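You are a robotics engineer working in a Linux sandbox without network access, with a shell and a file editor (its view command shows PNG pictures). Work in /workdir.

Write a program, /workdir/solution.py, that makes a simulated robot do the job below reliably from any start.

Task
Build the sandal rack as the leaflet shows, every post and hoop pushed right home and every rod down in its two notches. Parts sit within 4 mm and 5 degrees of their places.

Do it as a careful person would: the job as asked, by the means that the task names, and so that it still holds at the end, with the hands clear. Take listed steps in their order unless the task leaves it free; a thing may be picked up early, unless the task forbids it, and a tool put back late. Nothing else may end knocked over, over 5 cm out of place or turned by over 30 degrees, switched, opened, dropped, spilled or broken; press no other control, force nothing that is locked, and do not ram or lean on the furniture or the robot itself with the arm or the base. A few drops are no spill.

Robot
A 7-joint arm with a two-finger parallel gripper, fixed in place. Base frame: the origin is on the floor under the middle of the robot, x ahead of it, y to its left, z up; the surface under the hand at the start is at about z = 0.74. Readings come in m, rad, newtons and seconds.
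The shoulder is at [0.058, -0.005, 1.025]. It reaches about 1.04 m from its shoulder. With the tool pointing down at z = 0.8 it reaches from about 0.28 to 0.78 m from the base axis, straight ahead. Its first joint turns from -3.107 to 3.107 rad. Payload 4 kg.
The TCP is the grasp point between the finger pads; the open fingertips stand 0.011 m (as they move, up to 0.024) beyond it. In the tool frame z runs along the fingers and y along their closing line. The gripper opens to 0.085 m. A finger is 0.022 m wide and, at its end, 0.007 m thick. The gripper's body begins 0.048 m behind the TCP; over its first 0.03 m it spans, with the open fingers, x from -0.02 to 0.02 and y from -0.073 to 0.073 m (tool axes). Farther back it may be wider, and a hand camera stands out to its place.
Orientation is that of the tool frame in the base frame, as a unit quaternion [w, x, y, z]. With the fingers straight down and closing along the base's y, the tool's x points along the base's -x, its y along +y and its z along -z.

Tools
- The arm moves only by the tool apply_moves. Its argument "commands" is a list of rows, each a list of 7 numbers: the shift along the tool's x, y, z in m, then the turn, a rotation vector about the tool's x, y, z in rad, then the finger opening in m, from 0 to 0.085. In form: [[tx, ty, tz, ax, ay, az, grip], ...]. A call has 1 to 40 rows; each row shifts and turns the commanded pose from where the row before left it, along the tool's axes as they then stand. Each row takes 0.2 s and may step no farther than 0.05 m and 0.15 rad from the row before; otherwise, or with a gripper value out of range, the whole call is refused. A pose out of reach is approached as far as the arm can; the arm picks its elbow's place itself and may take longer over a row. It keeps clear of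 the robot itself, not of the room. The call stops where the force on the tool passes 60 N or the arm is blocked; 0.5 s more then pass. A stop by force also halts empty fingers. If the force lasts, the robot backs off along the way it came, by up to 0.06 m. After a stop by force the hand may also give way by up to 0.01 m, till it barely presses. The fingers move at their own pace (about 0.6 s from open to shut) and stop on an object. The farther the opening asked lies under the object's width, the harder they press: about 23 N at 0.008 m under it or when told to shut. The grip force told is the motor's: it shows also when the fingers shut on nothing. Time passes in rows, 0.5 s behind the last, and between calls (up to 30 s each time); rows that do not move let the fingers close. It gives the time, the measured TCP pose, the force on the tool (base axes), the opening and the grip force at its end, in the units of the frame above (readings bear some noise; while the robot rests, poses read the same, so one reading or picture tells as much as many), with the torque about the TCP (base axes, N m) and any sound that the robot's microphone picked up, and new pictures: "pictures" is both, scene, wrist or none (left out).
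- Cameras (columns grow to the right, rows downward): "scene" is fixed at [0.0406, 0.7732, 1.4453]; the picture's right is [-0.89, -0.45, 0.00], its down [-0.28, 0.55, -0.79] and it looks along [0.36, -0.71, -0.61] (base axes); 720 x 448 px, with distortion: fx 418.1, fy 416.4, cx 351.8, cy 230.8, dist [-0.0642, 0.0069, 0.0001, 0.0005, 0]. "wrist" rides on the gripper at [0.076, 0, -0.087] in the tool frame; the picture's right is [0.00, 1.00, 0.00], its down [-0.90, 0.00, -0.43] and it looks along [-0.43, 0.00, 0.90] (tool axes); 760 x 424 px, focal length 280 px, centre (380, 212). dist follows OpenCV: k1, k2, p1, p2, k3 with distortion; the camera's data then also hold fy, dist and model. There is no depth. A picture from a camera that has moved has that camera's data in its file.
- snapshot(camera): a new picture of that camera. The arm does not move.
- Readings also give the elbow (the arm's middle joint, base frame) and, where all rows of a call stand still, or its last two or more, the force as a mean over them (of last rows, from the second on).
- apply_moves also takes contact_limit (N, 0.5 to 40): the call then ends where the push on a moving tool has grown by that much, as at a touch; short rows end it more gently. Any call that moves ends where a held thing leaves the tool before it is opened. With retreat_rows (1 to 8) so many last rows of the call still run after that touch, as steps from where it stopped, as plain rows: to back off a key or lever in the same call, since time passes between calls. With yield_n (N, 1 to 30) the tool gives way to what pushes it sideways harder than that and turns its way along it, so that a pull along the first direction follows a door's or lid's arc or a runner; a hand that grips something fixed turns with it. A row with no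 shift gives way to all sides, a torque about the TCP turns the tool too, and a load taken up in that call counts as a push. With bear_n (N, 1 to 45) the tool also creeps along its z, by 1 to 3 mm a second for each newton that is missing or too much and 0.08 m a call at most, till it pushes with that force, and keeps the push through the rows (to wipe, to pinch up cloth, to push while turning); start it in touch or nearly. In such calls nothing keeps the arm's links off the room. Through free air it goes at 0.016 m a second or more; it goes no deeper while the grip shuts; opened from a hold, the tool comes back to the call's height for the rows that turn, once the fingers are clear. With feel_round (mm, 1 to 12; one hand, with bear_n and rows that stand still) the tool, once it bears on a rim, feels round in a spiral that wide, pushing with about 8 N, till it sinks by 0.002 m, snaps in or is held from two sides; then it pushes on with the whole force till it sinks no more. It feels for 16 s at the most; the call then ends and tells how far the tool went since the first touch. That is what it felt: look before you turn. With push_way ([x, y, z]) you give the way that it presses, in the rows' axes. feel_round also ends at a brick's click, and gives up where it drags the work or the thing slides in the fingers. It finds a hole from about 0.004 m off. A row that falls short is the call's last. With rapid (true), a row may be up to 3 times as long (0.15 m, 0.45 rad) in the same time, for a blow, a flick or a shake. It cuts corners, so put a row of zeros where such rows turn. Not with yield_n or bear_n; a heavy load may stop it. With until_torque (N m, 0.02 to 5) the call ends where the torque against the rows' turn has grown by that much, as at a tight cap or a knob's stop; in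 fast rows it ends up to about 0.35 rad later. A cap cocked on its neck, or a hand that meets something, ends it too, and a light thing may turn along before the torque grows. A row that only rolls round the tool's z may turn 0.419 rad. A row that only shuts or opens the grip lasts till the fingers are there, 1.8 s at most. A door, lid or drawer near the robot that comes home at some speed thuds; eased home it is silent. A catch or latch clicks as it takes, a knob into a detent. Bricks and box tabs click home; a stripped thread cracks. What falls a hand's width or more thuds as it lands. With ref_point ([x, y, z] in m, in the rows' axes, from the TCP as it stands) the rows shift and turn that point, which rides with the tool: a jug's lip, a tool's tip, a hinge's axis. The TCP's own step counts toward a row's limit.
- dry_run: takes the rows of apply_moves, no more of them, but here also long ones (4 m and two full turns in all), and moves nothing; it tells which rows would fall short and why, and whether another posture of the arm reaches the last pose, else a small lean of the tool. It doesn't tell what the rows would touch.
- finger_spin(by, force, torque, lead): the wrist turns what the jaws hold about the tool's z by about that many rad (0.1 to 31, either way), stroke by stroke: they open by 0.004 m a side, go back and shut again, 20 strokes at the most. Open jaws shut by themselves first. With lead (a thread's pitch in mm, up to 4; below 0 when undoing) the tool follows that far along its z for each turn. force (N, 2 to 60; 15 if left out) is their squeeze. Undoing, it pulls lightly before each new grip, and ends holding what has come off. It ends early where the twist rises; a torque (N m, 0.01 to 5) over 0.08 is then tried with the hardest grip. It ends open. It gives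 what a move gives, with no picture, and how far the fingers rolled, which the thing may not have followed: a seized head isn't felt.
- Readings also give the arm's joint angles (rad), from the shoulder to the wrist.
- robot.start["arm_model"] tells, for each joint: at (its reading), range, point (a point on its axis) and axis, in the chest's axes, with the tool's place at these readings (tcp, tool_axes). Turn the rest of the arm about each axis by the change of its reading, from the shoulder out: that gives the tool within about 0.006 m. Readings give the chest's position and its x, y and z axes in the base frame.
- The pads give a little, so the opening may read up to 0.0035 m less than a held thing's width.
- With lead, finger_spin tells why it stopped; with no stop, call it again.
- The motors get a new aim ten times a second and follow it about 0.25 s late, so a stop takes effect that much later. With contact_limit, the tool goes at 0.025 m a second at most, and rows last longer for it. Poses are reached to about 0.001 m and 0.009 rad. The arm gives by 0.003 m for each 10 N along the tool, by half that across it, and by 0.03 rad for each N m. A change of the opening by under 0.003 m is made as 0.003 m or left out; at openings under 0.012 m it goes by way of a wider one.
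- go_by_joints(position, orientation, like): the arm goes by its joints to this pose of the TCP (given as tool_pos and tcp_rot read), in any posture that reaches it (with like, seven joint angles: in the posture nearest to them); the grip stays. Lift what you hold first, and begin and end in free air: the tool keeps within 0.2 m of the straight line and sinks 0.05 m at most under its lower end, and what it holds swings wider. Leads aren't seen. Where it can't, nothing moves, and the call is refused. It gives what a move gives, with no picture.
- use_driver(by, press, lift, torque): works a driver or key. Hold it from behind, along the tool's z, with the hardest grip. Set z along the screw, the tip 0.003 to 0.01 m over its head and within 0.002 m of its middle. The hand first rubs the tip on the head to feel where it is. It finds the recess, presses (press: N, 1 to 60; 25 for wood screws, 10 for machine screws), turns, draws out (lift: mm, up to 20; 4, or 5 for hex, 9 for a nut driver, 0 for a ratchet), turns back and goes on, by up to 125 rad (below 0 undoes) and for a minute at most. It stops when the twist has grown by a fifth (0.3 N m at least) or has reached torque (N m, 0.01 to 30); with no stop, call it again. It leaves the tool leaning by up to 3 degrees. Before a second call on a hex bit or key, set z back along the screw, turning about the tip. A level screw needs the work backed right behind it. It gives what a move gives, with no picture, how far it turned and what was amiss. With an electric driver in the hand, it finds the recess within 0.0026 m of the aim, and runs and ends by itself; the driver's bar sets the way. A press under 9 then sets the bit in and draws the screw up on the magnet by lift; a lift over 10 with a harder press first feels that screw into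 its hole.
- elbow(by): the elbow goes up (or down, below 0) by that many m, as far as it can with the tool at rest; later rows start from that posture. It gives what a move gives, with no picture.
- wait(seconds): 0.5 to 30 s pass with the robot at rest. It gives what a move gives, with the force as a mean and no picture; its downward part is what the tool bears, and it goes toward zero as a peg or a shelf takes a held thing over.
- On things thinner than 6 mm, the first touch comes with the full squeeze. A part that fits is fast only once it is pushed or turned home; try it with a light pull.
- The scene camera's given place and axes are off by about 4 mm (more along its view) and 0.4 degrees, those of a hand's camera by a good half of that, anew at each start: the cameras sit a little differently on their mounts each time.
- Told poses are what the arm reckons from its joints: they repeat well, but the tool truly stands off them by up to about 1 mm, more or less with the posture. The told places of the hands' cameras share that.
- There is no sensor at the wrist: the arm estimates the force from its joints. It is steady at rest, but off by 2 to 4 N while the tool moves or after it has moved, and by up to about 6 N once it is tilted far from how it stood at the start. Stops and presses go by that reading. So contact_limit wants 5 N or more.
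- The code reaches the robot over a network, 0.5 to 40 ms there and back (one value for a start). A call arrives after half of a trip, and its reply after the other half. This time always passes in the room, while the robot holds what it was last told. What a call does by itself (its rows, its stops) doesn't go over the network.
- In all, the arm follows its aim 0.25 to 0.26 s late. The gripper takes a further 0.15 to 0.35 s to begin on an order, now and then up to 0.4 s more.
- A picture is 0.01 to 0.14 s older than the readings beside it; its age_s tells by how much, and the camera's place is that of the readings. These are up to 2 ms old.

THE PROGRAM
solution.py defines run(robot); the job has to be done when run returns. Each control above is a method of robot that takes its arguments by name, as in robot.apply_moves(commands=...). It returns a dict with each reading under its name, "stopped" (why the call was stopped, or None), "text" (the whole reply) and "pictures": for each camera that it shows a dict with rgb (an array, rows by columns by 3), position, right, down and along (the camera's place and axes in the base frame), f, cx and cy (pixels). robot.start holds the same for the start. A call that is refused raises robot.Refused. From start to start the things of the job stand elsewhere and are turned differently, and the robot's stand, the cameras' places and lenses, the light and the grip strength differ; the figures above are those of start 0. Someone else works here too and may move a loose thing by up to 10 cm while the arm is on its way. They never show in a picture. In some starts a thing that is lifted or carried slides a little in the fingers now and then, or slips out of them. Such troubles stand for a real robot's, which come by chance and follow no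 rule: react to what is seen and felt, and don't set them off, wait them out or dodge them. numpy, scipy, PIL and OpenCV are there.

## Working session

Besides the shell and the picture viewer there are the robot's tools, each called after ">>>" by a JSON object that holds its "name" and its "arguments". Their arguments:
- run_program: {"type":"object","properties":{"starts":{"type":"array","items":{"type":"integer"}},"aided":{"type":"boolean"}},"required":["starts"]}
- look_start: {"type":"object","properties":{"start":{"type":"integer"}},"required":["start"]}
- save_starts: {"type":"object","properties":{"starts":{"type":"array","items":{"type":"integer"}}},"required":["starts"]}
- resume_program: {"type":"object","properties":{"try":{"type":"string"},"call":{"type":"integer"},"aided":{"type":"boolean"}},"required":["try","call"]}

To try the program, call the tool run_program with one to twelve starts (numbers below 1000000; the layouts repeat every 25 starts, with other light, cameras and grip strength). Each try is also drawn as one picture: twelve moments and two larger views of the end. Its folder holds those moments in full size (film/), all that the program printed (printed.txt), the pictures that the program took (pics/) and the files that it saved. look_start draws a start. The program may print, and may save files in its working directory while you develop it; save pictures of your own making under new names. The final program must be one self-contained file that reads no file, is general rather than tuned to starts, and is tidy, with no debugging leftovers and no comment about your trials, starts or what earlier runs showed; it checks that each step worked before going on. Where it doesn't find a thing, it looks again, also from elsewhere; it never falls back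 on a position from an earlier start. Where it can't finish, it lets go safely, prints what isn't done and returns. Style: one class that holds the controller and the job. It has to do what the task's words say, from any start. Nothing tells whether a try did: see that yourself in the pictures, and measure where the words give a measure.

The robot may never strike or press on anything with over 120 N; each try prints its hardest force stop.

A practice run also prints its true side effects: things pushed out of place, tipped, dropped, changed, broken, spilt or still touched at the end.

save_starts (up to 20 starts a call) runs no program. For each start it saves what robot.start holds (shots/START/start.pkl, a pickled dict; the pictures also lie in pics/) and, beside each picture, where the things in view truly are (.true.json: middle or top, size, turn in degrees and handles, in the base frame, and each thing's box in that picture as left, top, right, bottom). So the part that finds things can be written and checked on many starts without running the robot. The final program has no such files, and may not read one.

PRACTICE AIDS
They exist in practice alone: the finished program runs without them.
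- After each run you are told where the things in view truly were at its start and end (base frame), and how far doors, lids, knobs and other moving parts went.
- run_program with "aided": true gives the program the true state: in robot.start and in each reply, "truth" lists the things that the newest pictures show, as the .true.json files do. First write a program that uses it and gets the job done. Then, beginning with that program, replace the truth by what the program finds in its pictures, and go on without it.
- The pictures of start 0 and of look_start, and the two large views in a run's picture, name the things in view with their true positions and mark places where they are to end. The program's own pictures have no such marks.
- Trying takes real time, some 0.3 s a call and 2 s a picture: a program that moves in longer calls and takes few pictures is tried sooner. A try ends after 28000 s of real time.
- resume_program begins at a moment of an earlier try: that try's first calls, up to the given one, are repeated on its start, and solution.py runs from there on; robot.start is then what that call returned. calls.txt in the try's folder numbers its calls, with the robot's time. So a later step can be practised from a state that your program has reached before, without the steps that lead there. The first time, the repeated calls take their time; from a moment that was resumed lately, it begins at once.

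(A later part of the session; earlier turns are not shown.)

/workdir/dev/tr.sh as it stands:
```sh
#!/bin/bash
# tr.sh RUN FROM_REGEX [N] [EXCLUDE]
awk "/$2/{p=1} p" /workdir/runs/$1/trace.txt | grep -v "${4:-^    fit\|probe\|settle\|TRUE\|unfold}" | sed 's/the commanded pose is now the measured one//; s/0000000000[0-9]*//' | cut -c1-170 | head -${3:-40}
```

>>> {"name": "run_program", "arguments": {"starts": [100,101,102,103,104,105,106,107,108,109,110,111], "aided": true}}

```text
start 100: the program ran to its end; ended at 1331 s after 417 calls; force stops 0; side effects: none; picture: runs/024_start100/film.png
truly, at the start (base frame, m): rack base middle [0.52, -0.15, 0.755], turned -83.0 degrees; short post middle [0.333, -0.445, 0.806], turned -90.0 degrees; short post middle [0.333, -0.495, 0.806], turned -90.0 degrees; short post middle [0.333, -0.545, 0.806], turned -90.0 degrees; short post middle [0.333, -0.595, 0.806], turned -90.0 degrees; side rail middle [0.33, -0.255, 0.762], turned 4.0 degrees; side rail middle [0.647, -0.448, 0.762], turned 104.0 degrees; shelf rod middle [0.318, 0.29, 0.758], turned -90.0 degrees; shelf rod middle [0.363, 0.29, 0.758], turned -90.0 degrees; shelf rod middle [0.408, 0.29, 0.758], turned -90.0 degrees; short post middle [0.387, -0.445, 0.806], turned -90.0 degrees; short post middle [0.387, -0.495, 0.806], turned -90.0 degrees; short post middle [0.387, -0.545, 0.806], turned -90.0 degrees; short post middle [0.387, -0.595, 0.806], turned -90.0 degrees; side rail middle [0.542, -0.538, 0.762], turned -101.0 degrees; side rail middle [0.553, -0.669, 0.762], turned 127.0 degrees
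truly, at the end (base frame, m): rack base middle [0.519, -0.15, 0.755], turned -83.0 degrees; short post middle [0.416, -0.002, 0.805], turned -15.0 degrees; short post middle [0.455, -0.32, 0.805], turned -31.0 degrees; short post middle [0.455, -0.32, 0.929], turned -61.0 degrees; short post middle [0.585, 0.02, 0.929], turned -54.0 degrees; side rail middle [0.539, -0.31, 0.867], turned 97.0 degrees; side rail middle [0.539, -0.31, 0.991], turned 97.0 degrees; shelf rod middle [0.519, -0.15, 0.884], turned 97.0 degrees; shelf rod middle [0.569, -0.144, 0.884], turned 97.0 degrees; shelf rod middle [0.469, -0.157, 0.884], turned 97.0 degrees; short post middle [0.584, 0.019, 0.805], turned -60.0 degrees; short post middle [0.623, -0.299, 0.805], turned -83.0 degrees; short post middle [0.624, -0.3, 0.929], turned -61.0 degrees; short post middle [0.416, -0.001, 0.929], turned -8.0 degrees; side rail middle [0.5, 0.009, 0.867], turned -83.0 degrees; side rail middle [0.501, 0.009, 0.991], turned -83.0 degrees
The rack is built.
filled 20 calls 417 views 195 real 1265 cpu 117 po0.4/0.1 po0.3/0.7 po0.1/0.4 po0.1/-0.3 ra0.4/-0.4 ra0.3/-0.3 ro1.5/2.0 ro1.0/-0.0 ro1.8/0.1 po0.2/-0.5 po0.6/-0.2[1] po0.1/-0.0 po0.3/-1.4 ra0.2/-0.4 ra0.2/-0.6 ro1.1/0.2 ro1.3/0.1 ro1.5/-0.1 ho1.3/0.3 ho0.9/-0.3

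start 101: the program ran to its end; ended at 1515 s after 457 calls; force stops 0; side effects: none; picture: runs/024_start101/film.png
truly, at the start (base frame, m): rack base middle [0.483, -0.064, 0.755], turned -97.0 degrees; short post middle [0.283, -0.395, 0.806], turned -90.0 degrees; short post middle [0.283, -0.445, 0.806], turned -90.0 degrees; short post middle [0.283, -0.495, 0.806], turned -90.0 degrees; short post middle [0.283, -0.545, 0.806], turned -90.0 degrees; side rail middle [0.671, -0.318, 0.762], turned 96.0 degrees; side rail middle [0.486, -0.433, 0.762], turned -127.0 degrees; shelf rod middle [0.217, 0.368, 0.749], turned -89.0 degrees; shelf rod middle [0.314, 0.34, 0.758], turned -90.0 degrees; shelf rod middle [0.359, 0.34, 0.758], turned -90.0 degrees; short post middle [0.337, -0.395, 0.806], turned -90.0 degrees; short post middle [0.337, -0.445, 0.806], turned -90.0 degrees; short post middle [0.337, -0.495, 0.806], turned -90.0 degrees; short post middle [0.337, -0.545, 0.806], turned -90.0 degrees; side rail middle [0.385, -0.316, 0.762], turned -86.0 degrees; side rail middle [0.696, -0.495, 0.762], turned -51.0 degrees
truly, at the end (base frame, m): rack base middle [0.483, -0.064, 0.755], turned -97.0 degrees; short post middle [0.548, -0.232, 0.929], turned -74.0 degrees; short post middle [0.418, 0.103, 0.929], turned -7.0 degrees; side rail middle [0.464, -0.222, 0.991], turned 83.0 degrees; side rail middle [0.464, -0.222, 0.867], turned -97.0 degrees; shelf rod middle [0.533, -0.071, 0.884], turned 83.0 degrees; shelf rod middle [0.433, -0.058, 0.884], turned 83.0 degrees; shelf rod middle [0.483, -0.065, 0.884], turned 83.0 degrees; short post middle [0.548, -0.233, 0.805], turned -75.0 degrees; short post middle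 [0.38, -0.212, 0.929], turned -29.0 degrees; short post middle [0.587, 0.083, 0.929], turned -52.0 degrees; side rail middle [0.503, 0.094, 0.867], turned -97.0 degrees; side rail middle [0.503, 0.092, 0.991], turned -97.0 degrees; shelf rod middle [0.483, -0.064, 1.008], turned 83.0 degrees; shelf rod middle [0.533, -0.07, 1.008], turned 83.0 degrees; shelf rod middle [0.434, -0.055, 1.008], turned 83.0 degrees
Setback: the fingers did not get round a rail.
The rack is built.
filled 20 calls 457 views 223 real 1460 cpu 186 po0.5/0.5 po0.3/0.4 po0.5/-0.2 po0.3/-0.3 ra0.4/0.4 ra0.5/-0.1 ro2.4/0.6 ro2.5/0.2 ro1.3/0.7 po0.2/0.5 po0.3/0.0 po0.2/0.1 po0.2/0.5 ra0.3/-0.3 ra0.4/0.1 ro1.5/1.3 ro2.8/0.3 ro1.6/0.4 ho0.8/-1.0 ho1.5/0.3

start 102: the program ran to its end; ended at 1302 s after 414 calls; force stops 0; side effects: none; picture: runs/024_start102/film.png
truly, at the start (base frame, m): rack base middle [0.489, -0.085, 0.755], turned -72.0 degrees; short post middle [0.383, -0.445, 0.806], turned -90.0 degrees; short post middle [0.383, -0.495, 0.806], turned -90.0 degrees; short post middle [0.383, -0.545, 0.806], turned -90.0 degrees; side rail middle [0.659, -0.416, 0.762], turned -94.0 degrees; side rail middle [0.704, -0.178, 0.762], turned -180.0 degrees; shelf rod middle [0.32, 0.359, 0.749], turned -92.0 degrees; shelf rod middle [0.414, 0.34, 0.758], turned -90.0 degrees; shelf rod middle [0.459, 0.34, 0.758], turned -90.0 degrees; short post middle [0.437, -0.445, 0.806], turned -90.0 degrees; short post middle [0.437, -0.495, 0.806], turned -90.0 degrees; short post middle [0.437, -0.545, 0.806], turned -90.0 degrees; side rail middle [0.597, -0.495, 0.762], turned -82.0 degrees; side rail middle [0.571, -0.603, 0.762], turned 100.0 degrees; shelf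 rod middle [0.504, 0.34, 0.758], turned -90.0 degrees; shelf rod middle [0.546, 0.34, 0.758], turned -90.0 degrees
truly, at the end (base frame, m): rack base middle [0.488, -0.084, 0.755], turned -72.0 degrees; short post middle [0.357, 0.041, 0.805], turned -4.0 degrees; short post middle [0.458, -0.263, 0.929], turned -49.0 degrees; short post middle [0.358, 0.041, 0.929], turned -4.0 degrees; short post middle [0.619, -0.209, 0.805], turned -72.0 degrees; side rail middle [0.438, 0.068, 0.867], turned -72.0 degrees; side rail middle [0.539, -0.236, 0.867], turned -72.0 degrees; shelf rod middle [0.488, -0.084, 0.884], turned 109.0 degrees; shelf rod middle [0.441, -0.1, 0.884], turned 108.0 degrees; shelf rod middle [0.535, -0.068, 1.008], turned 108.0 degrees; short post middle [0.519, 0.095, 0.805], turned -33.0 degrees; short post middle [0.619, -0.209, 0.929], turned -72.0 degrees; short post middle [0.519, 0.095, 0.929], turned -38.0 degrees; short post middle [0.458, -0.263, 0.805], turned -49.0 degrees; side rail middle [0.539, -0.236, 0.991], turned -72.0 degrees; side rail middle [0.438, 0.068, 0.991], turned 109.0 degrees
Setback: a rail is not where it was.
The rack is built.
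filled 20 calls 414 views 196 real 1338 cpu 181 po0.3/0.4 po0.2/-0.1 po0.2/0.3 po0.2/0.2 ra0.3/0.0 ra0.3/0.0 ro2.1/0.6 ro1.0/0.3 ro1.3/0.2 po0.4/0.9 po0.8/0.2 po0.3/0.3 po0.5/1.2 ra0.6/0.3 ra0.7/0.3 ro1.6/1.5 ro2.3/0.4 ro1.2/0.2 ho0.5/0.2 ho0.2/0.4[1]

start 103: the program ran to its end; ended at 1149 s after 380 calls; force stops 0; side effects: none; picture: runs/024_start103/film.png
truly, at the start (base frame, m): rack base middle [0.537, -0.111, 0.755], turned -83.0 degrees; short post middle [0.383, -0.395, 0.806], turned -90.0 degrees; short post middle [0.383, -0.445, 0.806], turned -90.0 degrees; short post middle [0.383, -0.495, 0.806], turned -90.0 degrees; short post middle [0.383, -0.545, 0.806], turned -90.0 degrees; side rail middle [0.617, -0.362, 0.762], turned -84.0 degrees; side rail middle [0.635, -0.43, 0.762], turned -86.0 degrees; shelf rod middle [0.327, 0.322, 0.749], turned -87.0 degrees; shelf rod middle [0.39, 0.306, 0.758], turned -90.0 degrees; shelf rod middle [0.459, 0.34, 0.758], turned -90.0 degrees; short post middle [0.437, -0.395, 0.806], turned -90.0 degrees; short post middle [0.437, -0.445, 0.806], turned -90.0 degrees; short post middle [0.437, -0.495, 0.806], turned -90.0 degrees; short post middle [0.437, -0.545, 0.806], turned -90.0 degrees; side rail middle [0.677, -0.536, 0.762], turned 75.0 degrees; side rail middle [0.512, -0.607, 0.762], turned 161.0 degrees
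truly, at the end (base frame, m): rack base middle [0.536, -0.11, 0.755], turned -83.0 degrees; short post middle [0.434, 0.039, 0.929], turned -38.0 degrees; short post middle [0.64, -0.259, 0.929], turned -83.0 degrees; short post middle [0.47, -0.279, 0.805], turned -38.0 degrees; short post middle [0.602, 0.059, 0.805], turned -61.0 degrees; side rail middle [0.555, -0.269, 0.867], turned -83.0 degrees; side rail middle [0.518, 0.049, 0.867], turned -83.0 degrees; shelf rod middle [0.537, -0.109, 0.884], turned 97.0 degrees; shelf rod middle [0.587, -0.104, 0.884], turned 97.0 degrees; shelf rod middle [0.586, -0.105, 1.008], turned 97.0 degrees; short post middle [0.602, 0.059, 0.929], turned -61.0 degrees; short post middle [0.471, -0.279, 0.929], turned -61.0 degrees; short post middle [0.639, -0.259, 0.805], turned -61.0 degrees; short post middle [0.434, 0.039, 0.805], turned -39.0 degrees; side rail middle [0.518, 0.049, 0.991], turned 97.0 degrees; side rail middle [0.555, -0.269, 0.991], turned -83.0 degrees
The rack is built.
filled 20 calls 380 views 178 real 1136 cpu 111 po0.2/0.1 po0.1/0.4 po0.1/0.3 po0.1/-0.1 ra0.1/-0.3 ra0.2/-0.3 ro1.3/-0.0 ro0.5/-0.7 ro0.6/-0.2 po0.8/0.9 po0.2/-0.7 po0.1/0.1 po0.4/0.1 ra0.8/0.2 ra0.2/-0.1 ro1.4/0.3 ro1.1/-0.2 ro1.8/0.3 ho0.2/-0.3 ho0.6/-0.0

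start 104: the program ran to its end; ended at 1808 s after 545 calls; force stops 0; side effects: none; picture: runs/024_start104/film.png
truly, at the start (base frame, m): rack base middle [0.458, -0.058, 0.755], turned 94.0 degrees; short post middle [0.333, -0.345, 0.806], turned -90.0 degrees; short post middle [0.333, -0.395, 0.806], turned -90.0 degrees; short post middle [0.333, -0.445, 0.806], turned -90.0 degrees; side rail middle [0.632, -0.308, 0.762], turned -96.0 degrees; side rail middle [0.554, -0.415, 0.762], turned -75.0 degrees; shelf rod middle [0.318, 0.39, 0.758], turned -90.0 degrees; shelf rod middle [0.363, 0.39, 0.758], turned -90.0 degrees; shelf rod middle [0.408, 0.39, 0.758], turned -90.0 degrees; short post middle [0.387, -0.345, 0.806], turned -90.0 degrees; short post middle [0.387, -0.395, 0.806], turned -90.0 degrees; short post middle [0.387, -0.445, 0.806], turned -90.0 degrees; short post middle [0.387, -0.495, 0.806], turned -90.0 degrees; side rail middle [0.447, -0.576, 0.762], turned 96.0 degrees; side rail middle [0.612, -0.572, 0.762], turned 4.0 degrees; shelf rod middle [0.453, 0.39, 0.758], turned -90.0 degrees
truly, at the end (base frame, m): rack base middle [0.458, -0.057, 0.755], turned 94.0 degrees; short post middle [0.384, -0.222, 0.805], turned -63.0 degrees; short post middle [0.532, 0.109, 0.805], turned -41.0 degrees; short post middle [0.362, 0.099, 0.929], turned 12.0 degrees; short post middle [0.384, -0.223, 0.929], turned -42.0 degrees; side rail middle [0.469, -0.217, 0.867], turned -86.0 degrees; side rail middle [0.447, 0.104, 0.867], turned -86.0 degrees; shelf rod middle [0.508, -0.053, 0.884], turned 94.0 degrees; shelf rod middle [0.458, -0.057, 0.884], turned 94.0 degrees; shelf rod middle [0.408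, -0.061, 0.884], turned 94.0 degrees; short post middle [0.554, -0.211, 0.805], turned -64.0 degrees; short post middle [0.362, 0.097, 0.805], turned 151.0 degrees; short post middle [0.532, 0.11, 0.929], turned -57.0 degrees; short post middle [0.554, -0.211, 0.929], turned -64.0 degrees; side rail middle [0.469, -0.217, 0.991], turned 94.0 degrees; side rail middle [0.447, 0.105, 0.991], turned 94.0 degrees
Setback: a post slipped out of the fingers.
Setback: a post slipped out of the fingers.
Setback: the fingers did not get round a rail.
Setback: a rail slipped out of the fingers.
The rack is built.
filled 20 calls 545 views 272 real 1816 cpu 349 po0.4/-0.2 po0.1/-0.1 po0.4/0.7 po0.2/-0.0 ra0.0/-0.2 ra0.3/-0.3 ro1.5/0.2 ro0.8/-0.4 ro1.1/-1.1 po0.2/0.2 po0.4/-0.9[1] po0.4/0.4 po0.4/0.1 ra0.3/-0.6 ra0.3/-0.5 ro1.7/-0.4 ro0.4/-0.8 ro0.7/0.2 ho0.8/0.4 ho3.4/0.4[3]

start 105: the program ran to its end; ended at 1546 s after 475 calls; force stops 0; side effects: none; picture: runs/024_start105/film.png
truly, at the start (base frame, m): rack base middle [0.42, -0.029, 0.755], turned 13.0 degrees; short post middle [0.283, -0.395, 0.806], turned -90.0 degrees; short post middle [0.283, -0.445, 0.806], turned -90.0 degrees; short post middle [0.283, -0.495, 0.806], turned -90.0 degrees; short post middle [0.283, -0.545, 0.806], turned -90.0 degrees; side rail middle [0.318, -0.628, 0.762], turned 86.0 degrees; side rail middle [0.427, -0.33, 0.762], turned 96.0 degrees; shelf rod middle [0.268, 0.34, 0.758], turned -90.0 degrees; shelf rod middle [0.313, 0.343, 0.758], turned -90.0 degrees; shelf rod middle [0.358, 0.34, 0.758], turned -90.0 degrees; short post middle [0.337, -0.395, 0.806], turned -90.0 degrees; short post middle [0.337, -0.445, 0.806], turned -90.0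 degrees; short post middle [0.337, -0.495, 0.806], turned -90.0 degrees; short post middle [0.337, -0.545, 0.806], turned -90.0 degrees; side rail middle [0.494, -0.471, 0.762], turned 132.0 degrees; side rail middle [0.585, -0.623, 0.762], turned -68.0 degrees
truly, at the end (base frame, m): rack base middle [0.42, -0.029, 0.755], turned 13.0 degrees; short post middle [0.557, 0.09, 0.805], turned -9.0 degrees; short post middle [0.557, 0.09, 0.929], turned -9.0 degrees; side rail middle [0.265, -0.066, 0.867], turned 13.0 degrees; shelf rod middle [0.41, 0.02, 0.884], turned -167.0 degrees; shelf rod middle [0.421, -0.029, 0.884], turned -167.0 degrees; shelf rod middle [0.432, -0.078, 0.884], turned -167.0 degrees; short post middle [0.284, -0.148, 0.805], turned -76.0 degrees; short post middle [0.596, -0.075, 0.929], turned -77.0 degrees; short post middle [0.596, -0.075, 0.805], turned -32.0 degrees; side rail middle [0.576, 0.008, 0.867], turned 13.0 degrees; side rail middle [0.576, 0.007, 0.991], turned -166.0 degrees; shelf rod middle [0.422, -0.029, 1.008], turned -167.0 degrees; shelf rod middle [0.431, -0.078, 1.008], turned -167.0 degrees; shelf rod middle [0.41, 0.02, 1.008], turned -167.0 degrees; end hoop middle [0.576, 0.007, 1.033], turned 14.0 degrees
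Setback: the fingers did not get round a rail.
The rack is built.
filled 20 calls 475 views 220 real 1450 cpu 175 po0.5/0.5 po0.4/0.6 po0.2/1.0 po0.1/0.4 ra0.5/0.1 ra0.2/0.2 ro1.2/1.9 ro2.2/0.6 ro2.3/-0.3 po0.2/1.1 po0.7/0.8 po0.7/0.3 po0.5/0.5 ra1.1/0.1 ra0.4/0.1[1] ro3.1/2.5 ro2.1/0.5 ro1.8/0.9 ho2.0/3.1 ho1.0/-0.0 ho0.9/0.1

start 106: the program ran to its end; ended at 1182 s after 382 calls; force stops 0; side effects: none; picture: runs/024_start106/film.png
truly, at the start (base frame, m): rack base middle [0.505, -0.081, 0.755], turned -101.0 degrees; short post middle [0.333, -0.395, 0.806], turned -90.0 degrees; short post middle [0.333, -0.445, 0.806], turned -90.0 degrees; short post middle [0.333, -0.495, 0.806], turned -90.0 degrees; short post middle [0.333, -0.545, 0.806], turned -90.0 degrees; side rail middle [0.755, -0.566, 0.762], turned -114.0 degrees; side rail middle [0.558, -0.427, 0.762], turned 84.0 degrees; shelf rod middle [0.268, 0.261, 0.749], turned -89.0 degrees; shelf rod middle [0.363, 0.34, 0.758], turned -90.0 degrees; shelf rod middle [0.408, 0.34, 0.758], turned -90.0 degrees; short post middle [0.387, -0.395, 0.806], turned -90.0 degrees; short post middle [0.387, -0.445, 0.806], turned -90.0 degrees; short post middle [0.387, -0.495, 0.806], turned -90.0 degrees; short post middle [0.387, -0.545, 0.806], turned -90.0 degrees; side rail middle [0.537, -0.507, 0.762], turned -84.0 degrees; side rail middle [0.399, -0.615, 0.762], turned 78.0 degrees
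truly, at the end (base frame, m): rack base middle [0.504, -0.082, 0.755], turned -101.0 degrees; short post middle [0.556, -0.254, 0.929], turned -79.0 degrees; short post middle [0.452, 0.09, 0.929], turned -11.0 degrees; short post middle [0.556, -0.255, 0.805], turned -79.0 degrees; short post middle [0.619, 0.058, 0.805], turned -57.0 degrees; side rail middle [0.535, 0.073, 0.991], turned -101.0 degrees; side rail middle [0.473, -0.238, 0.867], turned 79.0 degrees; shelf rod middle [0.456, -0.068, 1.008], turned 79.0 degrees; shelf rod middle [0.503, -0.083, 0.884], turned -101.0 degrees; shelf rod middle [0.455, -0.073, 0.884], turned -101.0 degrees; short post middle [0.389, -0.22, 0.929], turned -34.0 degrees; short post middle [0.618, 0.057, 0.929], turned -56.0 degrees; short post middle [0.389, -0.221, 0.805], turned -34.0 degrees; short post middle [0.452, 0.092, 0.805], turned -12.0 degrees; side rail middle [0.535, 0.074, 0.867], turned -101.0 degrees; side rail middle [0.473, -0.236, 0.991], turned 79.0 degrees
The rack is built.
filled 20 calls 382 views 185 real 1198 cpu 146 po0.2/1.1 po0.3/0.3 po0.1/0.4 po0.1/0.2 ra0.7/0.0 ra0.3/0.3 ro2.3/4.5 ro0.2/2.0 ro0.3/4.8 po0.3/1.2 po1.2/0.3 po0.1/0.5 po0.3/0.4 ra0.7/-0.1 ra0.6/-0.1 ro4.3/2.4 ro1.5/1.6 ro0.6/-0.0 ho2.9/0.6 ho2.5/1.0

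start 107: the program ran to its end; ended at 2888 s after 910 calls; force stops 0; side effects: none; picture: runs/024_start107/film.png
truly, at the start (base frame, m): rack base middle [0.474, 0.02, 0.755], turned 1.0 degrees; short post middle [0.333, -0.345, 0.806], turned -90.0 degrees; short post middle [0.333, -0.395, 0.806], turned -90.0 degrees; short post middle [0.333, -0.445, 0.806], turned -90.0 degrees; short post middle [0.333, -0.495, 0.806], turned -90.0 degrees; side rail middle [0.422, -0.137, 0.762], turned 89.0 degrees; side rail middle [0.541, -0.344, 0.762], turned -69.0 degrees; shelf rod middle [0.278, 0.352, 0.749], turned -84.0 degrees; shelf rod middle [0.352, 0.39, 0.758], turned -96.0 degrees; shelf rod middle [0.408, 0.39, 0.758], turned -90.0 degrees; short post middle [0.387, -0.345, 0.806], turned -90.0 degrees; short post middle [0.387, -0.395, 0.806], turned -90.0 degrees; short post middle [0.387, -0.445, 0.806], turned -90.0 degrees; short post middle [0.387, -0.495, 0.806], turned -90.0 degrees; side rail middle [0.568, -0.451, 0.762], turned -96.0 degrees; side rail middle [0.635, -0.58, 0.762], turned -74.0 degrees
truly, at the end (base frame, m): rack base middle [0.474, 0.02, 0.755], turned 1.0 degrees; short post middle [0.317, -0.067, 0.929], turned -66.0 degrees; short post middle [0.631, 0.107, 0.929], turned -22.0 degrees; side rail middle [0.315, 0.018, 0.867], turned -179.0 degrees; side rail middle [0.633, 0.022, 0.867], turned 1.0 degrees; shelf rod middle [0.475, 0.02, 0.884], turned -179.0 degrees; shelf rod middle [0.476, -0.03, 0.884], turned -179.0 degrees; shelf rod middle [0.474, 0.07, 0.884], turned -179.0 degrees; short post middle [0.315, -0.067, 0.805], turned -67.0 degrees; short post middle [0.634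, -0.063, 0.805], turned -44.0 degrees; short post middle [0.633, -0.063, 0.929], turned -67.0 degrees; side rail middle [0.317, 0.018, 0.991], turned 1.0 degrees; side rail middle [0.631, 0.022, 0.991], turned 1.0 degrees; shelf rod middle [0.471, 0.02, 1.008], turned -179.0 degrees; shelf rod middle [0.47, -0.029, 1.008], turned -179.0 degrees; shelf rod middle [0.47, 0.07, 1.008], turned -179.0 degrees
Setback: the fingers did not get round a rail.
Setback: a hoop would not go in.
Setback: a hoop is not where it was.
Setback: no rim was felt under a hoop.
Setback: a hoop is not where it was.
Setback: a hoop does not sit right.
The rack is built.
filled 20 calls 910 views 404 real 2615 cpu 458 po0.6/1.4 po0.2/-0.5 po0.1/0.2 po0.6/0.7 ra0.1/-0.5 ra0.2/-0.4 ro0.1/-0.1 ro1.0/0.7 ro2.3/2.0 po0.8/0.7 po0.5/0.1 po0.2/-0.4 po0.4/0.6 ra0.5/-0.2 ra0.3/-0.5 ro2.6/-0.3 ro2.1/1.8 ro0.9/-1.1 ho8.3/-0.5[22] ho0.3/-0.7[1] ho1.5/3.7 ho0.9/-1.3

start 108: the program ran to its end; ended at 1379 s after 432 calls; force stops 0; side effects: none; picture: runs/024_start108/film.png
truly, at the start (base frame, m): rack base middle [0.468, -0.114, 0.755], turned -87.0 degrees; short post middle [0.283, -0.395, 0.806], turned -90.0 degrees; short post middle [0.283, -0.445, 0.806], turned -90.0 degrees; short post middle [0.283, -0.495, 0.806], turned -90.0 degrees; side rail middle [0.54, -0.343, 0.762], turned -88.0 degrees; side rail middle [0.546, -0.655, 0.762], turned -65.0 degrees; shelf rod middle [0.268, 0.34, 0.758], turned -90.0 degrees; shelf rod middle [0.313, 0.34, 0.758], turned -90.0 degrees; shelf rod middle [0.358, 0.34, 0.758], turned -90.0 degrees; short post middle [0.337, -0.395, 0.806], turned -90.0 degrees; short post middle [0.337, -0.445, 0.806], turned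 -90.0 degrees; short post middle [0.337, -0.495, 0.806], turned -90.0 degrees; short post middle [0.337, -0.545, 0.806], turned -90.0 degrees; side rail middle [0.547, -0.465, 0.762], turned 99.0 degrees; side rail middle [0.536, -0.547, 0.762], turned -105.0 degrees; shelf rod middle [0.403, 0.34, 0.758], turned -90.0 degrees
truly, at the end (base frame, m): rack base middle [0.467, -0.113, 0.755], turned -87.0 degrees; short post middle [0.375, 0.042, 0.805], turned -20.0 degrees; short post middle [0.39, -0.278, 0.929], turned -65.0 degrees; short post middle [0.376, 0.042, 0.929], turned -20.0 degrees; short post middle [0.389, -0.277, 0.805], turned -43.0 degrees; side rail middle [0.474, -0.274, 0.867], turned -87.0 degrees; side rail middle [0.461, 0.047, 0.991], turned -87.0 degrees; shelf rod middle [0.518, -0.111, 0.884], turned 93.0 degrees; shelf rod middle [0.417, -0.117, 0.884], turned 93.0 degrees; shelf rod middle [0.467, -0.113, 0.884], turned 93.0 degrees; short post middle [0.545, 0.05, 0.805], turned -43.0 degrees; short post middle [0.559, -0.27, 0.929], turned -65.0 degrees; short post middle [0.545, 0.051, 0.929], turned -58.0 degrees; short post middle [0.559, -0.27, 0.805], turned -65.0 degrees; side rail middle [0.46, 0.047, 0.867], turned 93.0 degrees; side rail middle [0.475, -0.274, 0.991], turned -87.0 degrees
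The rack is built.
filled 20 calls 432 views 202 real 1303 cpu 119 po0.2/0.8 po0.5/1.7 po0.7/1.2 po0.1/-0.1 ra0.6/0.1 ra0.3/0.2 ro2.1/0.5 ro1.3/0.2 ro2.4/3.1 po0.4/-0.2 po0.1/-0.4 po0.8/0.4 po0.4/0.9 ra0.4/0.0 ra0.4/0.1 ro2.5/0.6 ro2.0/0.4 ro2.2/0.4 ho1.3/3.3 ho0.8/-1.1 ho0.8/0.4

start 109: the program ran to its end; ended at 1654 s after 471 calls; force stops 0; side effects: none; picture: runs/024_start109/film.png
truly, at the start (base frame, m): rack base middle [0.484, -0.128, 0.755], turned -90.0 degrees; short post middle [0.283, -0.445, 0.806], turned -90.0 degrees; short post middle [0.283, -0.495, 0.806], turned -90.0 degrees; short post middle [0.283, -0.545, 0.806], turned -90.0 degrees; short post middle [0.283, -0.595, 0.806], turned -90.0 degrees; side rail middle [0.581, -0.379, 0.762], turned -81.0 degrees; side rail middle [0.585, -0.445, 0.762], turned -89.0 degrees; shelf rod middle [0.268, 0.29, 0.758], turned -90.0 degrees; shelf rod middle [0.225, 0.257, 0.749], turned -91.0 degrees; shelf rod middle [0.358, 0.29, 0.758], turned -90.0 degrees; short post middle [0.337, -0.445, 0.806], turned -90.0 degrees; short post middle [0.337, -0.495, 0.806], turned -90.0 degrees; short post middle [0.337, -0.545, 0.806], turned -90.0 degrees; short post middle [0.337, -0.595, 0.806], turned -90.0 degrees; side rail middle [0.565, -0.551, 0.762], turned -75.0 degrees; side rail middle [0.465, -0.673, 0.762], turned 115.0 degrees
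truly, at the end (base frame, m): rack base middle [0.483, -0.128, 0.755], turned -90.0 degrees; short post middle [0.568, -0.289, 0.929], turned -68.0 degrees; short post middle [0.4, 0.033, 0.929], turned -23.0 degrees; short post middle [0.568, -0.288, 0.805], turned -65.0 degrees; side rail middle [0.483, -0.288, 0.867], turned -90.0 degrees; side rail middle [0.484, 0.032, 0.867], turned -91.0 degrees; shelf rod middle [0.483, -0.128, 0.884], turned 90.0 degrees; shelf rod middle [0.434, -0.129, 0.884], turned 90.0 degrees; shelf rod middle [0.534, -0.128, 1.008], turned 90.0 degrees; short post middle [0.57, 0.031, 0.929], turned -68.0 degrees; short post middle [0.397, -0.287, 0.805], turned -68.0 degrees; side rail middle [0.483, -0.288, 0.991], turned 90.0 degrees; side rail middle [0.485, 0.032, 0.991], turned 89.0 degrees; shelf rod middle [0.433, -0.127, 1.008], turned 90.0 degrees; shelf rod middle [0.484, -0.128, 1.008], turned 90.0 degrees; shelf rod middle [0.534, -0.127, 0.884], turned 90.0 degrees
Setback: a rail is not where it was.
Setback: a rod slipped out of the fingers.
Setback: a rod slipped out of the fingers.
The rack is built.
filled 20 calls 471 views 241 real 1601 cpu 326 po0.5/0.6 po0.2/0.2 po0.5/1.5 po0.3/-0.1 ra0.2/-0.2 ra0.4/-0.2 ro0.6/-0.2 ro2.8/0.3 ro0.8/4.6 po0.1/-0.1 po0.6/-0.2 po0.3/1.1 po0.2/-0.1 ra0.4/0.2 ra0.5/-0.3 ro2.0/0.6 ro2.0/-0.1 ro1.0/-0.3 ho0.5/-0.6 ho1.3/1.1

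start 110: the program ran to its end; ended at 1302 s after 417 calls; force stops 0; side effects: none; picture: runs/024_start110/film.png
truly, at the start (base frame, m): rack base middle [0.491, -0.077, 0.755], turned -101.0 degrees; short post middle [0.383, -0.395, 0.806], turned -90.0 degrees; short post middle [0.383, -0.445, 0.806], turned -90.0 degrees; short post middle [0.383, -0.495, 0.806], turned -90.0 degrees; short post middle [0.383, -0.545, 0.806], turned -90.0 degrees; side rail middle [0.591, -0.317, 0.762], turned -92.0 degrees; side rail middle [0.591, -0.388, 0.762], turned -91.0 degrees; shelf rod middle [0.368, 0.34, 0.758], turned -90.0 degrees; shelf rod middle [0.413, 0.34, 0.758], turned -90.0 degrees; shelf rod middle [0.458, 0.34, 0.758], turned -90.0 degrees; short post middle [0.437, -0.395, 0.806], turned -90.0 degrees; short post middle [0.437, -0.445, 0.806], turned -90.0 degrees; short post middle [0.437, -0.495, 0.806], turned -90.0 degrees; short post middle [0.437, -0.545, 0.806], turned -90.0 degrees; side rail middle [0.625, -0.467, 0.762], turned -85.0 degrees; side rail middle [0.553, -0.602, 0.762], turned -139.0 degrees
truly, at the end (base frame, m): rack base middle [0.489, -0.078, 0.755], turned -101.0 degrees; short post middle [0.435, 0.095, 0.929], turned -33.0 degrees; short post middle [0.375, -0.219, 0.929], turned -34.0 degrees; short post middle [0.542, -0.251, 0.929], turned -56.0 degrees; short post middle [0.542, -0.251, 0.805], turned -78.0 degrees; side rail middle [0.459, -0.235, 0.867], turned -101.0 degrees; side rail middle [0.519, 0.079, 0.867], turned -101.0 degrees; shelf rod middle [0.489, -0.079, 0.884], turned 79.0 degrees; shelf rod middle [0.439, -0.068, 0.884], turned -101.0 degrees; shelf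 rod middle [0.538, -0.087, 1.008], turned -101.0 degrees; short post middle [0.602, 0.063, 0.929], turned -56.0 degrees; short post middle [0.602, 0.063, 0.805], turned -33.0 degrees; short post middle [0.435, 0.095, 0.805], turned -56.0 degrees; short post middle [0.375, -0.219, 0.805], turned -56.0 degrees; side rail middle [0.519, 0.079, 0.991], turned -101.0 degrees; side rail middle [0.459, -0.235, 0.991], turned -101.0 degrees
Setback: the fingers did not get round a rail.
The rack is built.
filled 20 calls 417 views 200 real 1338 cpu 178 po0.1/0.3 po0.3/-0.4 po0.2/0.3 po0.2/-0.3 ra0.6/0.2 ra0.2/-0.1 ro2.5/0.4 ro1.9/0.0 ro1.6/-0.9 po0.4/0.5 po0.3/1.0 po0.3/0.5 po0.9/0.5 ra0.2/-0.2 ra0.5/0.1 ro1.9/0.8 ro1.3/0.7 ro1.3/0.0 ho0.4/-0.3 ho1.3/1.0[2]

start 111: the program ran to its end; ended at 1278 s after 407 calls; force stops 0; side effects: none; picture: runs/024_start111/film.png
truly, at the start (base frame, m): rack base middle [0.398, -0.167, 0.755], turned 87.0 degrees; short post middle [0.283, -0.495, 0.806], turned -90.0 degrees; short post middle [0.283, -0.545, 0.806], turned -90.0 degrees; short post middle [0.283, -0.595, 0.806], turned -90.0 degrees; short post middle [0.283, -0.645, 0.806], turned -90.0 degrees; side rail middle [0.537, -0.411, 0.762], turned -79.0 degrees; side rail middle [0.478, -0.491, 0.762], turned 90.0 degrees; shelf rod middle [0.223, 0.235, 0.749], turned -84.0 degrees; shelf rod middle [0.314, 0.24, 0.758], turned -90.0 degrees; shelf rod middle [0.359, 0.24, 0.758], turned -90.0 degrees; short post middle [0.337, -0.495, 0.806], turned -90.0 degrees; short post middle [0.337, -0.545, 0.806], turned -90.0 degrees; short post middle [0.337, -0.595, 0.806], turned -90.0 degrees; short post middle [0.337, -0.645, 0.806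], turned -90.0 degrees; side rail middle [0.487, -0.588, 0.762], turned -86.0 degrees; side rail middle [0.505, -0.744, 0.762], turned 95.0 degrees
truly, at the end (base frame, m): rack base middle [0.398, -0.166, 0.755], turned 87.0 degrees; short post middle [0.474, -0.331, 0.805], turned -93.0 degrees; short post middle [0.322, -0.002, 0.805], turned -26.0 degrees; short post middle [0.474, -0.332, 0.929], turned -93.0 degrees; short post middle [0.492, -0.011, 0.929], turned -49.0 degrees; side rail middle [0.39, -0.327, 0.867], turned -93.0 degrees; side rail middle [0.407, -0.006, 0.867], turned 87.0 degrees; shelf rod middle [0.349, -0.165, 1.008], turned 87.0 degrees; shelf rod middle [0.398, -0.167, 1.008], turned 87.0 degrees; shelf rod middle [0.449, -0.17, 1.008], turned 87.0 degrees; short post middle [0.304, -0.322, 0.805], turned -48.0 degrees; short post middle [0.492, -0.011, 0.805], turned -47.0 degrees; short post middle [0.305, -0.322, 0.929], turned -48.0 degrees; short post middle [0.322, -0.002, 0.929], turned -26.0 degrees; side rail middle [0.39, -0.327, 0.991], turned -93.0 degrees; side rail middle [0.407, -0.007, 0.991], turned -93.0 degrees
The rack is built.
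filled 20 calls 407 views 192 real 1234 cpu 116 po0.6/1.6 po0.2/0.4 po0.3/1.4 po0.2/0.1 ra0.4/0.5 ra0.5/0.5 ro1.5/-0.0 ro0.9/0.6 ro1.1/0.0 po0.3/0.8 po0.3/-0.1 po0.6/1.4 po0.2/0.8 ra0.4/0.4 ra0.6/0.4 ro1.3/0.2 ro1.9/0.5 ro0.6/-1.1 ho0.4/-0.2 ho1.2/3.4 ho0.9/0.5
```

```bash
cd /workdir/dev; cat ev.py; python3 ev.py $(cd ../runs; ls -d 024*); ./tr.sh 024_start107 "SLOT 18" 130
```

```text
"""true end errors (mm, base frame) from the last pictures' truth"""
from lg import *
NAME={'short post':'post','side rail':'rail','shelf rod':'rod','end hoop':'hoop'}
SL=[(k,p[:3,3]*1e3-(0,0,30*(k=='hoop'))) for k,_,ps in STEPS for p in ps]
def judge(lists):
    B=truepose([t for T in lists for t in T if t['name']=='rack base'][-1])[1]
    for it in range(2):
        got={}
        for T in lists:
            for t in T:
                p=moved(inv(B),t['centre'])*1e3
                for i,(k,q) in enumerate(SL):
                    if NAME.get(t['name'])==k and norm(p-q)<20: got[i]=p-q
        low=[i for i in got if i<4]
        if low and not it: B=B@pose(turn=np.mean([np.cross(SL[i][1],got[i])[2]/181**2 for i in low])*Z)
    return got
if __name__=='__main__':
  for run in sys.argv[1:]:
    got=judge([d['truth'] or [] for d in load(run)['views'][-8:]])
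    print(run,len(got),*[f'{k}:'+','.join(f'{got[i][np.argmax(abs(got[i]))]:.0f}'+' yz'[np.argmax(abs(got[i]))].strip() for i in sorted(got) if SL[i][0]==k) for k in('rail','rod','hoop')],'post',round(max(norm(got[i]) for i in got if SL[i][0]=='post'),1))
024_start100 15 rail:1y,1,2y,1 rod:1,-0y,0y hoop: post 1.9
024_start101 15 rail:1,-1,3,-1 rod:-0y,1,1 hoop: post 2.1
024_start102 17 rail:0y,1y,0y,1y rod:0,-0,-1,1y,-0 hoop: post 1.0
024_start103 15 rail:0y,1y,0y,1y rod:1y,1y,1 hoop: post 1.2
024_start104 15 rail:-0,1,-0,2 rod:1,0,-1,1 hoop: post 2.2
024_start105 15 rail:1,0y,1,-1y rod:0,1,1 hoop: post 1.4
024_start106 15 rail:1,-1,2,-3 rod:1,1,-4 hoop: post 2.0
024_start107 15 rail:1,-1,3,-3 rod:1,1,1 hoop: post 2.0
024_start108 16 rail:-0,1,1y,1 rod:2,0,1y,1y hoop: post 1.7
024_start109 15 rail:0y,1y,1y,1y rod:1,-0,1y hoop: post 1.2
024_start110 15 rail:0,-0,0,-0 rod:-1y,1,-0 hoop: post 0.6
024_start111 15 rail:-1,0,-1,-1 rod:-1,-1,-2 hoop: post 1.5
SLOT 18 hoop call 404 view 185 t 1295.5
    plan [635.1 399.9 816.1] g 0.5  0.016 cost 2.4 tilt 10 [-0.1  1.1 -0.9]
  sway [ 2.4 -0.2  2.4]
  peck [-0. -0. -0.] [14.  15.3] False
  rim [-0.0, 0.1, -0.4, -0.0, -0.0, -0.0]
    grip v 191 [-0.1, -0.4, -0.6, 12.3, 8.6, -0.1] feet [[0.5, -1.2, -0.0], [0.5, -1.2, -1.5]]
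    grip v 192 [-1.7, 0.0, -2.9, 3.3, 41.6, -0.1] feet [[1.3, -0.2, 0.5], [1.1, -0.2, -6.6]]
  sway [ 1.3 -0.   1.8]
  peck [0. 0. 0.] [22.5 22.4] False
    grip v 194 [0.8, 0.0, 4.0, 3.5, -10.6, -0.2] feet [[-0.0, -0.2, 3.1], [0.1, -0.2, 4.9]]
    grip v 195 [0.4, 0.0, 1.0, 5.0, -16.0, -0.2] feet [[-0.7, -0.3, -0.4], [-0.6, -0.3, 2.3]]
  sway [ 0.7 -0.  10.7]
  peck [-2. -0. -0.] [18.1 17.2] False
    grip v 197 [-0.6, 0.0, -1.4, 4.1, 1.3, -0.1] feet [[-0.6, -0.3, -1.3], [-0.6, -0.3, -1.5]]
    grip v 198 [0.3, 0.0, 0.7, 6.5, -9.8, -0.1] feet [[-0.4, -0.4, -0.2], [-0.3, -0.4, 1.4]]
  sway [0. 0. 0.]
  peck [2. 0. 0.] [18.5 18.2] False
    grip v 200 [-0.0, 0.0, -0.7, 6.0, -1.7, -0.1] feet [[-0.2, -0.4, -0.9], [-0.1, -0.4, -0.6]]
    grip v 201 [-1.6, 0.0, -4.6, 0.6, 70.1, -0.0] feet [[3.4, -0.0, 1.1], [2.9, -0.0, -10.8]]
  sway [ 0. -0.  0.]
  peck [-0. -2. -0.] [23.2 23.5] False
    grip v 203 [1.0, 0.0, 4.2, 7.8, -4.2, -0.6] feet [[0.7, -0.5, 3.7], [0.8, -0.5, 4.4]]
    grip v 204 [0.1, 0.0, 1.4, 6.7, -19.0, -0.5] feet [[-1.3, -0.5, -0.2], [-1.1, -0.5, 3.0]]
  sway [ 0.4 -0.1 11.6]
  peck [0. 2. 0.] [18.8 17.7] False
    grip v 206 [-0.5, 0.0, -1.2, 3.3, 10.4, -0.2] feet [[0.3, -0.2, -0.4], [0.1, -0.2, -2.2]]
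    grip v 207 [0.1, 0.0, 2.5, 3.3, -31.9, -0.2] feet [[-2.2, -0.2, -0.1], [-1.9, -0.2, 5.3]]
  sway [ 0. -0.  0.]
  peck [ -1.4  -0.  -16. ] [17.4 16.3] False
    grip v 209 [-0.0, 0.0, -2.2, 2.4, 2.1, -0.1] feet [[0.1, -0.2, -2.0], [0.1, -0.2, -2.4]]
    grip v 210 [0.2, 0.0, 3.3, 0.9, -45.2, -0.0] feet [[-2.9, -0.1, -0.5], [-2.8, -0.1, 7.2]]
  sway [ 0. -0.  0.]
  peck [ 1.4  0.  16. ] [15.6 14.6] False
  rim [0.0, 1.1, -4.5, 0.0, 0.0, -0.0]
    grip v 212 [-0.6, -1.1, 1.1, 5.2, 8.9, -0.0] feet [[0.0, -1.5, 1.7], [0.0, -1.5, 0.2]]
    grip v 213 [0.2, 0.0, 2.6, -1.5, -46.6, -0.0] feet [[-2.9, 0.1, -1.4], [-3.1, 0.1, 6.6]]
  sway [-0. -0.  0.]
    grip v 215 [-0.8, 0.0, -1.0, -1.7, -150.9, -0.2] feet [[-9.5, 0.1, -14.9], [-12.5, 0.1, 10.5]]
  peck [-1.4 -0.  16. ] [  6.4 -18.7] False
    grip v 216 [-2.7, 0.0, 2.1, 0.5, 146.4, 0.1] feet [[5.7, -0.0, 15.6], [8.7, -0.0, -9.1]]
    grip v 217 [1.7, 0.0, 2.3, -0.4, -33.6, -0.0] feet [[-0.4, 0.0, -0.7], [-0.7, 0.0, 5.0]]
  sway [  0.5   0.1 -17.6]
  peck [  1.4   0.  -16. ] [-7.9 -7.7] False
    grip v 220 [0.4, 0.0, -6.5, -2.2, -51.3, -0.2] feet [[-2.6, 0.1, -11.2], [-3.5, 0.1, -2.5]]
    grip v 221 [1.2, 0.0, 4.4, -6.8, -62.2, -1.1] feet [[-2.2, 0.5, -1.4], [-3.9, 0.5, 9.0]]
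  sway [ 1.3 -0.1 -5.6]
    grip v 223 [-1.2, 0.0, -1.9, -2.0, 33.2, -0.4] feet [[0.6, 0.1, 1.3], [1.6, 0.1, -4.2]]
  peck [-3.6 -0.  -0. ] [-9.2 -3.6] False
    grip v 224 [-2.3, 0.0, 1.6, 0.3, 116.9, 0.0] feet [[4.6, -0.0, 12.3], [6.6, -0.0, -7.5]]
    grip v 225 [0.4, 0.0, -0.0, -1.0, -4.1, -0.0] feet [[0.1, 0.1, -0.4], [0.1, 0.1, 0.3]]
  sway [-0.2  0.2 11.9]
  peck [3.6 0.  0. ] [-7.3 -6.9] False
    grip v 228 [1.2, 0.0, -3.5, -2.2, -61.0, -0.2] feet [[-2.5, 0.2, -9.0], [-3.3, 0.2, 1.4]]
    grip v 229 [1.0, 0.0, 1.5, -5.6, -68.7, -0.8] feet [[-2.8, 0.4, -4.9], [-4.4, 0.4, 6.7]]
  sway [0. 0. 0.]
  peck [-0.  -3.6 -0. ] [-8.8 -7.7] False
    grip v 232 [-2.8, 0.0, 2.5, 0.1, 133.9, 0.0] feet [[5.0, -0.0, 14.9], [7.5, -0.0, -7.8]]
    grip v 233 [0.0, 0.0, -0.1, -0.5, -0.9, -0.0] feet [[-0.1, 0.0, -0.1], [-0.1, 0.0, 0.0]]
  sway [ 1.2  0.1 26.1]
  peck [0.  3.6 0. ] [-8.2 -8.5] False
    grip v 236 [1.8, 0.0, -4.6, -3.7, -82.4, -0.3] feet [[-3.2, 0.3, -12.0], [-4.4, 0.3, 1.9]]
    grip v 237 [1.5, 0.0, 5.3, -6.5, -69.6, -1.1] feet [[-2.3, 0.5, -1.2], [-4.2, 0.5, 10.5]]
  sway [ 0. -0.  0.]
PRINT Setback: a hoop would not go in.
    grip v 247 [-2.5, 0.0, -0.9, 0.9, 134.4, 0.1] feet [[5.2, -0.1, 11.5], [8.1, -0.1, -11.1]]
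  look_at [ 605.9 -427.2  803.3] 0.97
  laid [ 615.3 -424.   811. ] [0.01, -0.01, 1.0] []
SLOT 18 hoop call 598 view 253 t 1760.3
    plan [ 615.3 -424.   811. ] g 0.2  0.016 cost 0.9 tilt 12 [ 0.1  0.9 -0.5]
PRINT Setback: a hoop is not where it was.
  look_at [ 614.  -415.2  811.2] 0.98
  find hoop 1 [[606, -442, 748, 0.83, 1575.0]] views 254
SLOT 18 hoop call 619 view 266 t 1846.5
    plan [684.6 400.7 815.4] g 0.7  0.016 cost 1.8 tilt 16 [ 0.1  0.9 -1.1]
    grip v 269 [-2.5, -0.1, 2.9, 4.1, 95.0, -1.0] feet [[2.6, -0.2, 11.9], [5.3, -0.5, -4.0]]
  sway [ 0.4  0.1 -3.3]
  peck [-0. -0. -0.] [15.4 15.9] False
  rim [0.5, 0.7, -4.0, -0.0, 0.0, 0.0]
    grip v 272 [-2.6, -0.7, 8.8, 5.0, 158.8, 0.2] feet [[7.8, -1.0, 22.6], [8.8, -1.0, -4.3]]
    grip v 273 [1.0, 0.0, -2.3, 10.7, -30.6, -0.3] feet [[-1.2, -0.7, -5.0], [-1.1, -0.7, 0.2]]
  sway [-0.1  0.2  4.4]
    grip v 276 [-1.9, 0.0, -4.0, -1.6, 31.1, 0.0] feet [[0.3, 0.1, -1.3], [0.2, 0.1, -6.6]]
  peck [0. 0. 0.] [2.3 8. ] False
    grip v 277 [-0.2, 0.0, -3.0, 1.5, -11.4, -0.1] feet [[-1.0, -0.1, -4.0], [-1.0, -0.1, -2.1]]
    grip v 278 [2.1, 0.0, 3.0, -0.9, -52.8, 0.0] feet [[-1.6, 0.1, -1.5], [-1.5, 0.1, 7.5]]
  sway [11.2 -0.1  0.3]
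  peck [-2. -0. -0.] [-7.9 -8.9] False
    grip v 281 [-2.0, 0.0, -2.7, 1.5, 51.7, -0.0] feet [[1.5, -0.1, 1.7], [1.5, -0.1, -7.1]]
    grip v 282 [0.4, 0.0, 2.9, -2.1, -41.0, 0.0] feet [[-2.5, 0.1, -0.5], [-2.4, 0.1, 6.5]]
  sway [ 0. -0. -0.]
  peck [2. 0. 0.] [-7.4 -7. ] False
    grip v 285 [-0.3, 0.0, -3.4, 2.7, 46.6, -0.0] feet [[2.9, -0.2, 0.5], [2.8, -0.2, -7.4]]
    grip v 286 [0.9, 0.0, 2.5, -1.0, -41.4, 0.0] feet [[-2.0, 0.1, -1.0], [-1.9, 0.1, 6.1]]
  sway [ 0.  0. -0.]
  peck [-0. -2. -0.] [-8.1 -8.1] False
    grip v 289 [-1.1, 0.0, -2.1, 0.1, 34.1, -0.0] feet [[1.3, -0.0, 0.8], [1.2, -0.0, -5.0]]
    grip v 290 [1.4, 0.0, 2.6, -1.5, -43.5, 0.0] feet [[-1.7, 0.1, -1.0], [-1.6, 0.1, 6.4]]
  sway [ 0.  0. -0.]
  peck [0. 2. 0.] [-7.5 -7. ] False
    grip v 293 [-1.3, 0.0, -2.8, 2.9, 44.7, -0.0] feet [[1.8, -0.2, 1.0], [1.7, -0.2, -6.7]]
    grip v 294 [1.4, 0.0, 2.2, -0.7, -39.1, 0.0] feet [[-1.4, 0.0, -1.1], [-1.3, 0.0, 5.6]]
  sway [ 0.  0. -0.]
  peck [ -1.4  -0.  -16. ] [-7.7 -8.4] False
    grip v 297 [-1.3, 0.0, -2.2, 0.3, 38.9, -0.0] feet [[1.4, -0.0, 1.1], [1.4, -0.0, -5.6]]
    grip v 298 [2.4, 0.0, 3.8, -0.4, -66.9, -0.0] feet [[-2.2, 0.0, -1.9], [-2.3, 0.0, 9.5]]
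  sway [ 0.  0. -0.]
  peck [ 1.4  0.  16. ] [-8.3 -9. ] False
PRINT Setback: no rim was felt under a hoop.
    grip v 309 [-2.4, 0.0, -2.9, 1.4, 55.7, 0.0] feet [[1.4, -0.1, 1.8], [1.5, -0.1, -7.6]]
  look_at [ 458.4 -201.5  804. ] 0.97
  laid [ 456.4 -199.9  810.5] [0.0, -0.02, 1.0] []
SLOT 18 hoop call 738 view 315 t 2203.4
    plan [ 456.4 -199.9  810.5] g 0  0.016 cost 0.8 tilt 1 [-0.   0.7 -0.2]
PRINT Setback: a hoop is not where it was.
  look_at [ 453.8 -199.2  810.7] 0.98
  find hoop 1 [[461, -212, 748, 0.8, 1276.0]] views 316
SLOT 18 hoop call 759 view 328 t 2287.6
    plan [ 461.1 -212.1  748.5] g 3.6 RELAY 0.016 cost 13.9 tilt 37 [0.6 1.  0.4]
  look_at [ 485.1 -468.5  809.1] 0.97
  laid [ 485.3 -469.2  810.9] [0.01, -0.01, 1.0] []
SLOT 18 hoop call 786 view 337 t 2426.2
    plan [ 485.3 -469.2  810.9] g 0  0.016 cost 0.3 tilt 1 [-0.   1.1  0.5]
  sway [10.9  0.1  2.2]
    grip v 345 [-1.3, -0.1, 1.3, 7.1, -19.3, 0.1] feet [[-2.7, -0.6, -0.3], [-2.7, -0.6, 3.0]]
  peck [-0. -0. -0.] [-0.3 -3.1] True
  inspect [ 8.3 -0.5]
PRINT Setback: a hoop does not sit right.
  look_at [ 323.    17.3 1062.7] 1.13
  find hoop 1 [[324, 18, 1064, 0.74, 618.0]] views 348
SLOT 18 hoop call 818 view 360 t 2535.2
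```

```bash
cd /workdir/dev; python3 lg.py 024_start107 g191 g192 g269 g272 g285 g286; ./tr.sh 024_start107 "SLOT 18" 24 "TRUE"
```

```text
SLOT 18 hoop call 404 view 185 t 1295.5
    plan [635.1 399.9 816.1] g 0.5  0.016 cost 2.4 tilt 10 [-0.1  1.1 -0.9]
    probe 406 10 left [-0.2 -0.5 -0.3] z 888.9 F [-0.8, -1.0, 0.5]  gap 0.0367
    fit 245 hoop [185] [-0.3, 0.1, -0.5, -0.2, -9.7, -0.7] 0.93 256
    fit 246 hoop [52, 185, 185] [-0.3, 0.0, -0.2, 0.7, -23.1, 0.1] 0.9 1221
    probe 407 8 left [ 0.9 -0.5 -0.3] z 819.6 F [0.6, -0.7, 1.0]  gap 0.0367
    fit 247 hoop [186] [0.0, 0.4, 0.1, 1.1, 5.2, 0.1] 0.91 323
    probe 409 30 left [-0.4  0.3  1.1] z 861.1 F [1.0, -0.9, -0.4]  gap 0.0155
    fit 248 hoop [187] [0.0, 0.3, -0.0, 2.0, -0.0, 0.0] 0.75 182
    fit 249 base [188, 189] [0.3, 0.1, 0.0, 0.0, 0.0, -0.8] 0.64 696
    probe 413 6 left [-0.7 -0.3  0.3] z 1099.5 F [-0.2, -0.8, -0.5]  gap 0.0155
    fit 250 base [188, 189, 190] [-0.1, 0.0, 0.0, 0.0, 0.0, 0.4] 0.63 1032
    fit 251 rail [188, 189] [2.4, -0.2, -0.4, -1.5, 0.3, 2.4] 0.54 88
  sway [ 2.4 -0.2  2.4]
    probe 414 6 left [ 0.3 -0.6 -0.2] z 1090.0 F [-0.1, -1.6, 0.0]  gap 0.0155
    settle 5 [[0.7, -0.2, 0.1], [0.0, -0.2, 0.2]]
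    probe 420 5 left [ 0.3 -0.4 10.5] z 1081.8 F [-0.3, -1.0, 0.1] stop gap 0.0155
  peck [-0. -0. -0.] [14.  15.3] False
    probe 421 20 left [-0.2  0.2 -0.1] z 1105.7 F [0.1, -0.2, -0.4]  gap 0.0155
    probe 424 5 left [ 0.  -0.5 24.5] z 1086.7 F [0.9, -1.1, 0.7] stop gap 0.0155
  rim [-0.0, 0.1, -0.4, -0.0, -0.0, -0.0]
    probe 425 20 left [-0.2  0.2  0.1] z 1107.1 F [0.3, -0.6, -1.4]  gap 0.0155
    grip v 191 [-0.1, -0.4, -0.6, 12.3, 8.6, -0.1] feet [[0.5, -1.2, -0.0], [0.5, -1.2, -1.5]]
    grip v 192 [-1.7, 0.0, -2.9, 3.3, 41.6, -0.1] feet [[1.3, -0.2, 0.5], [1.1, -0.2, -6.6]]
```

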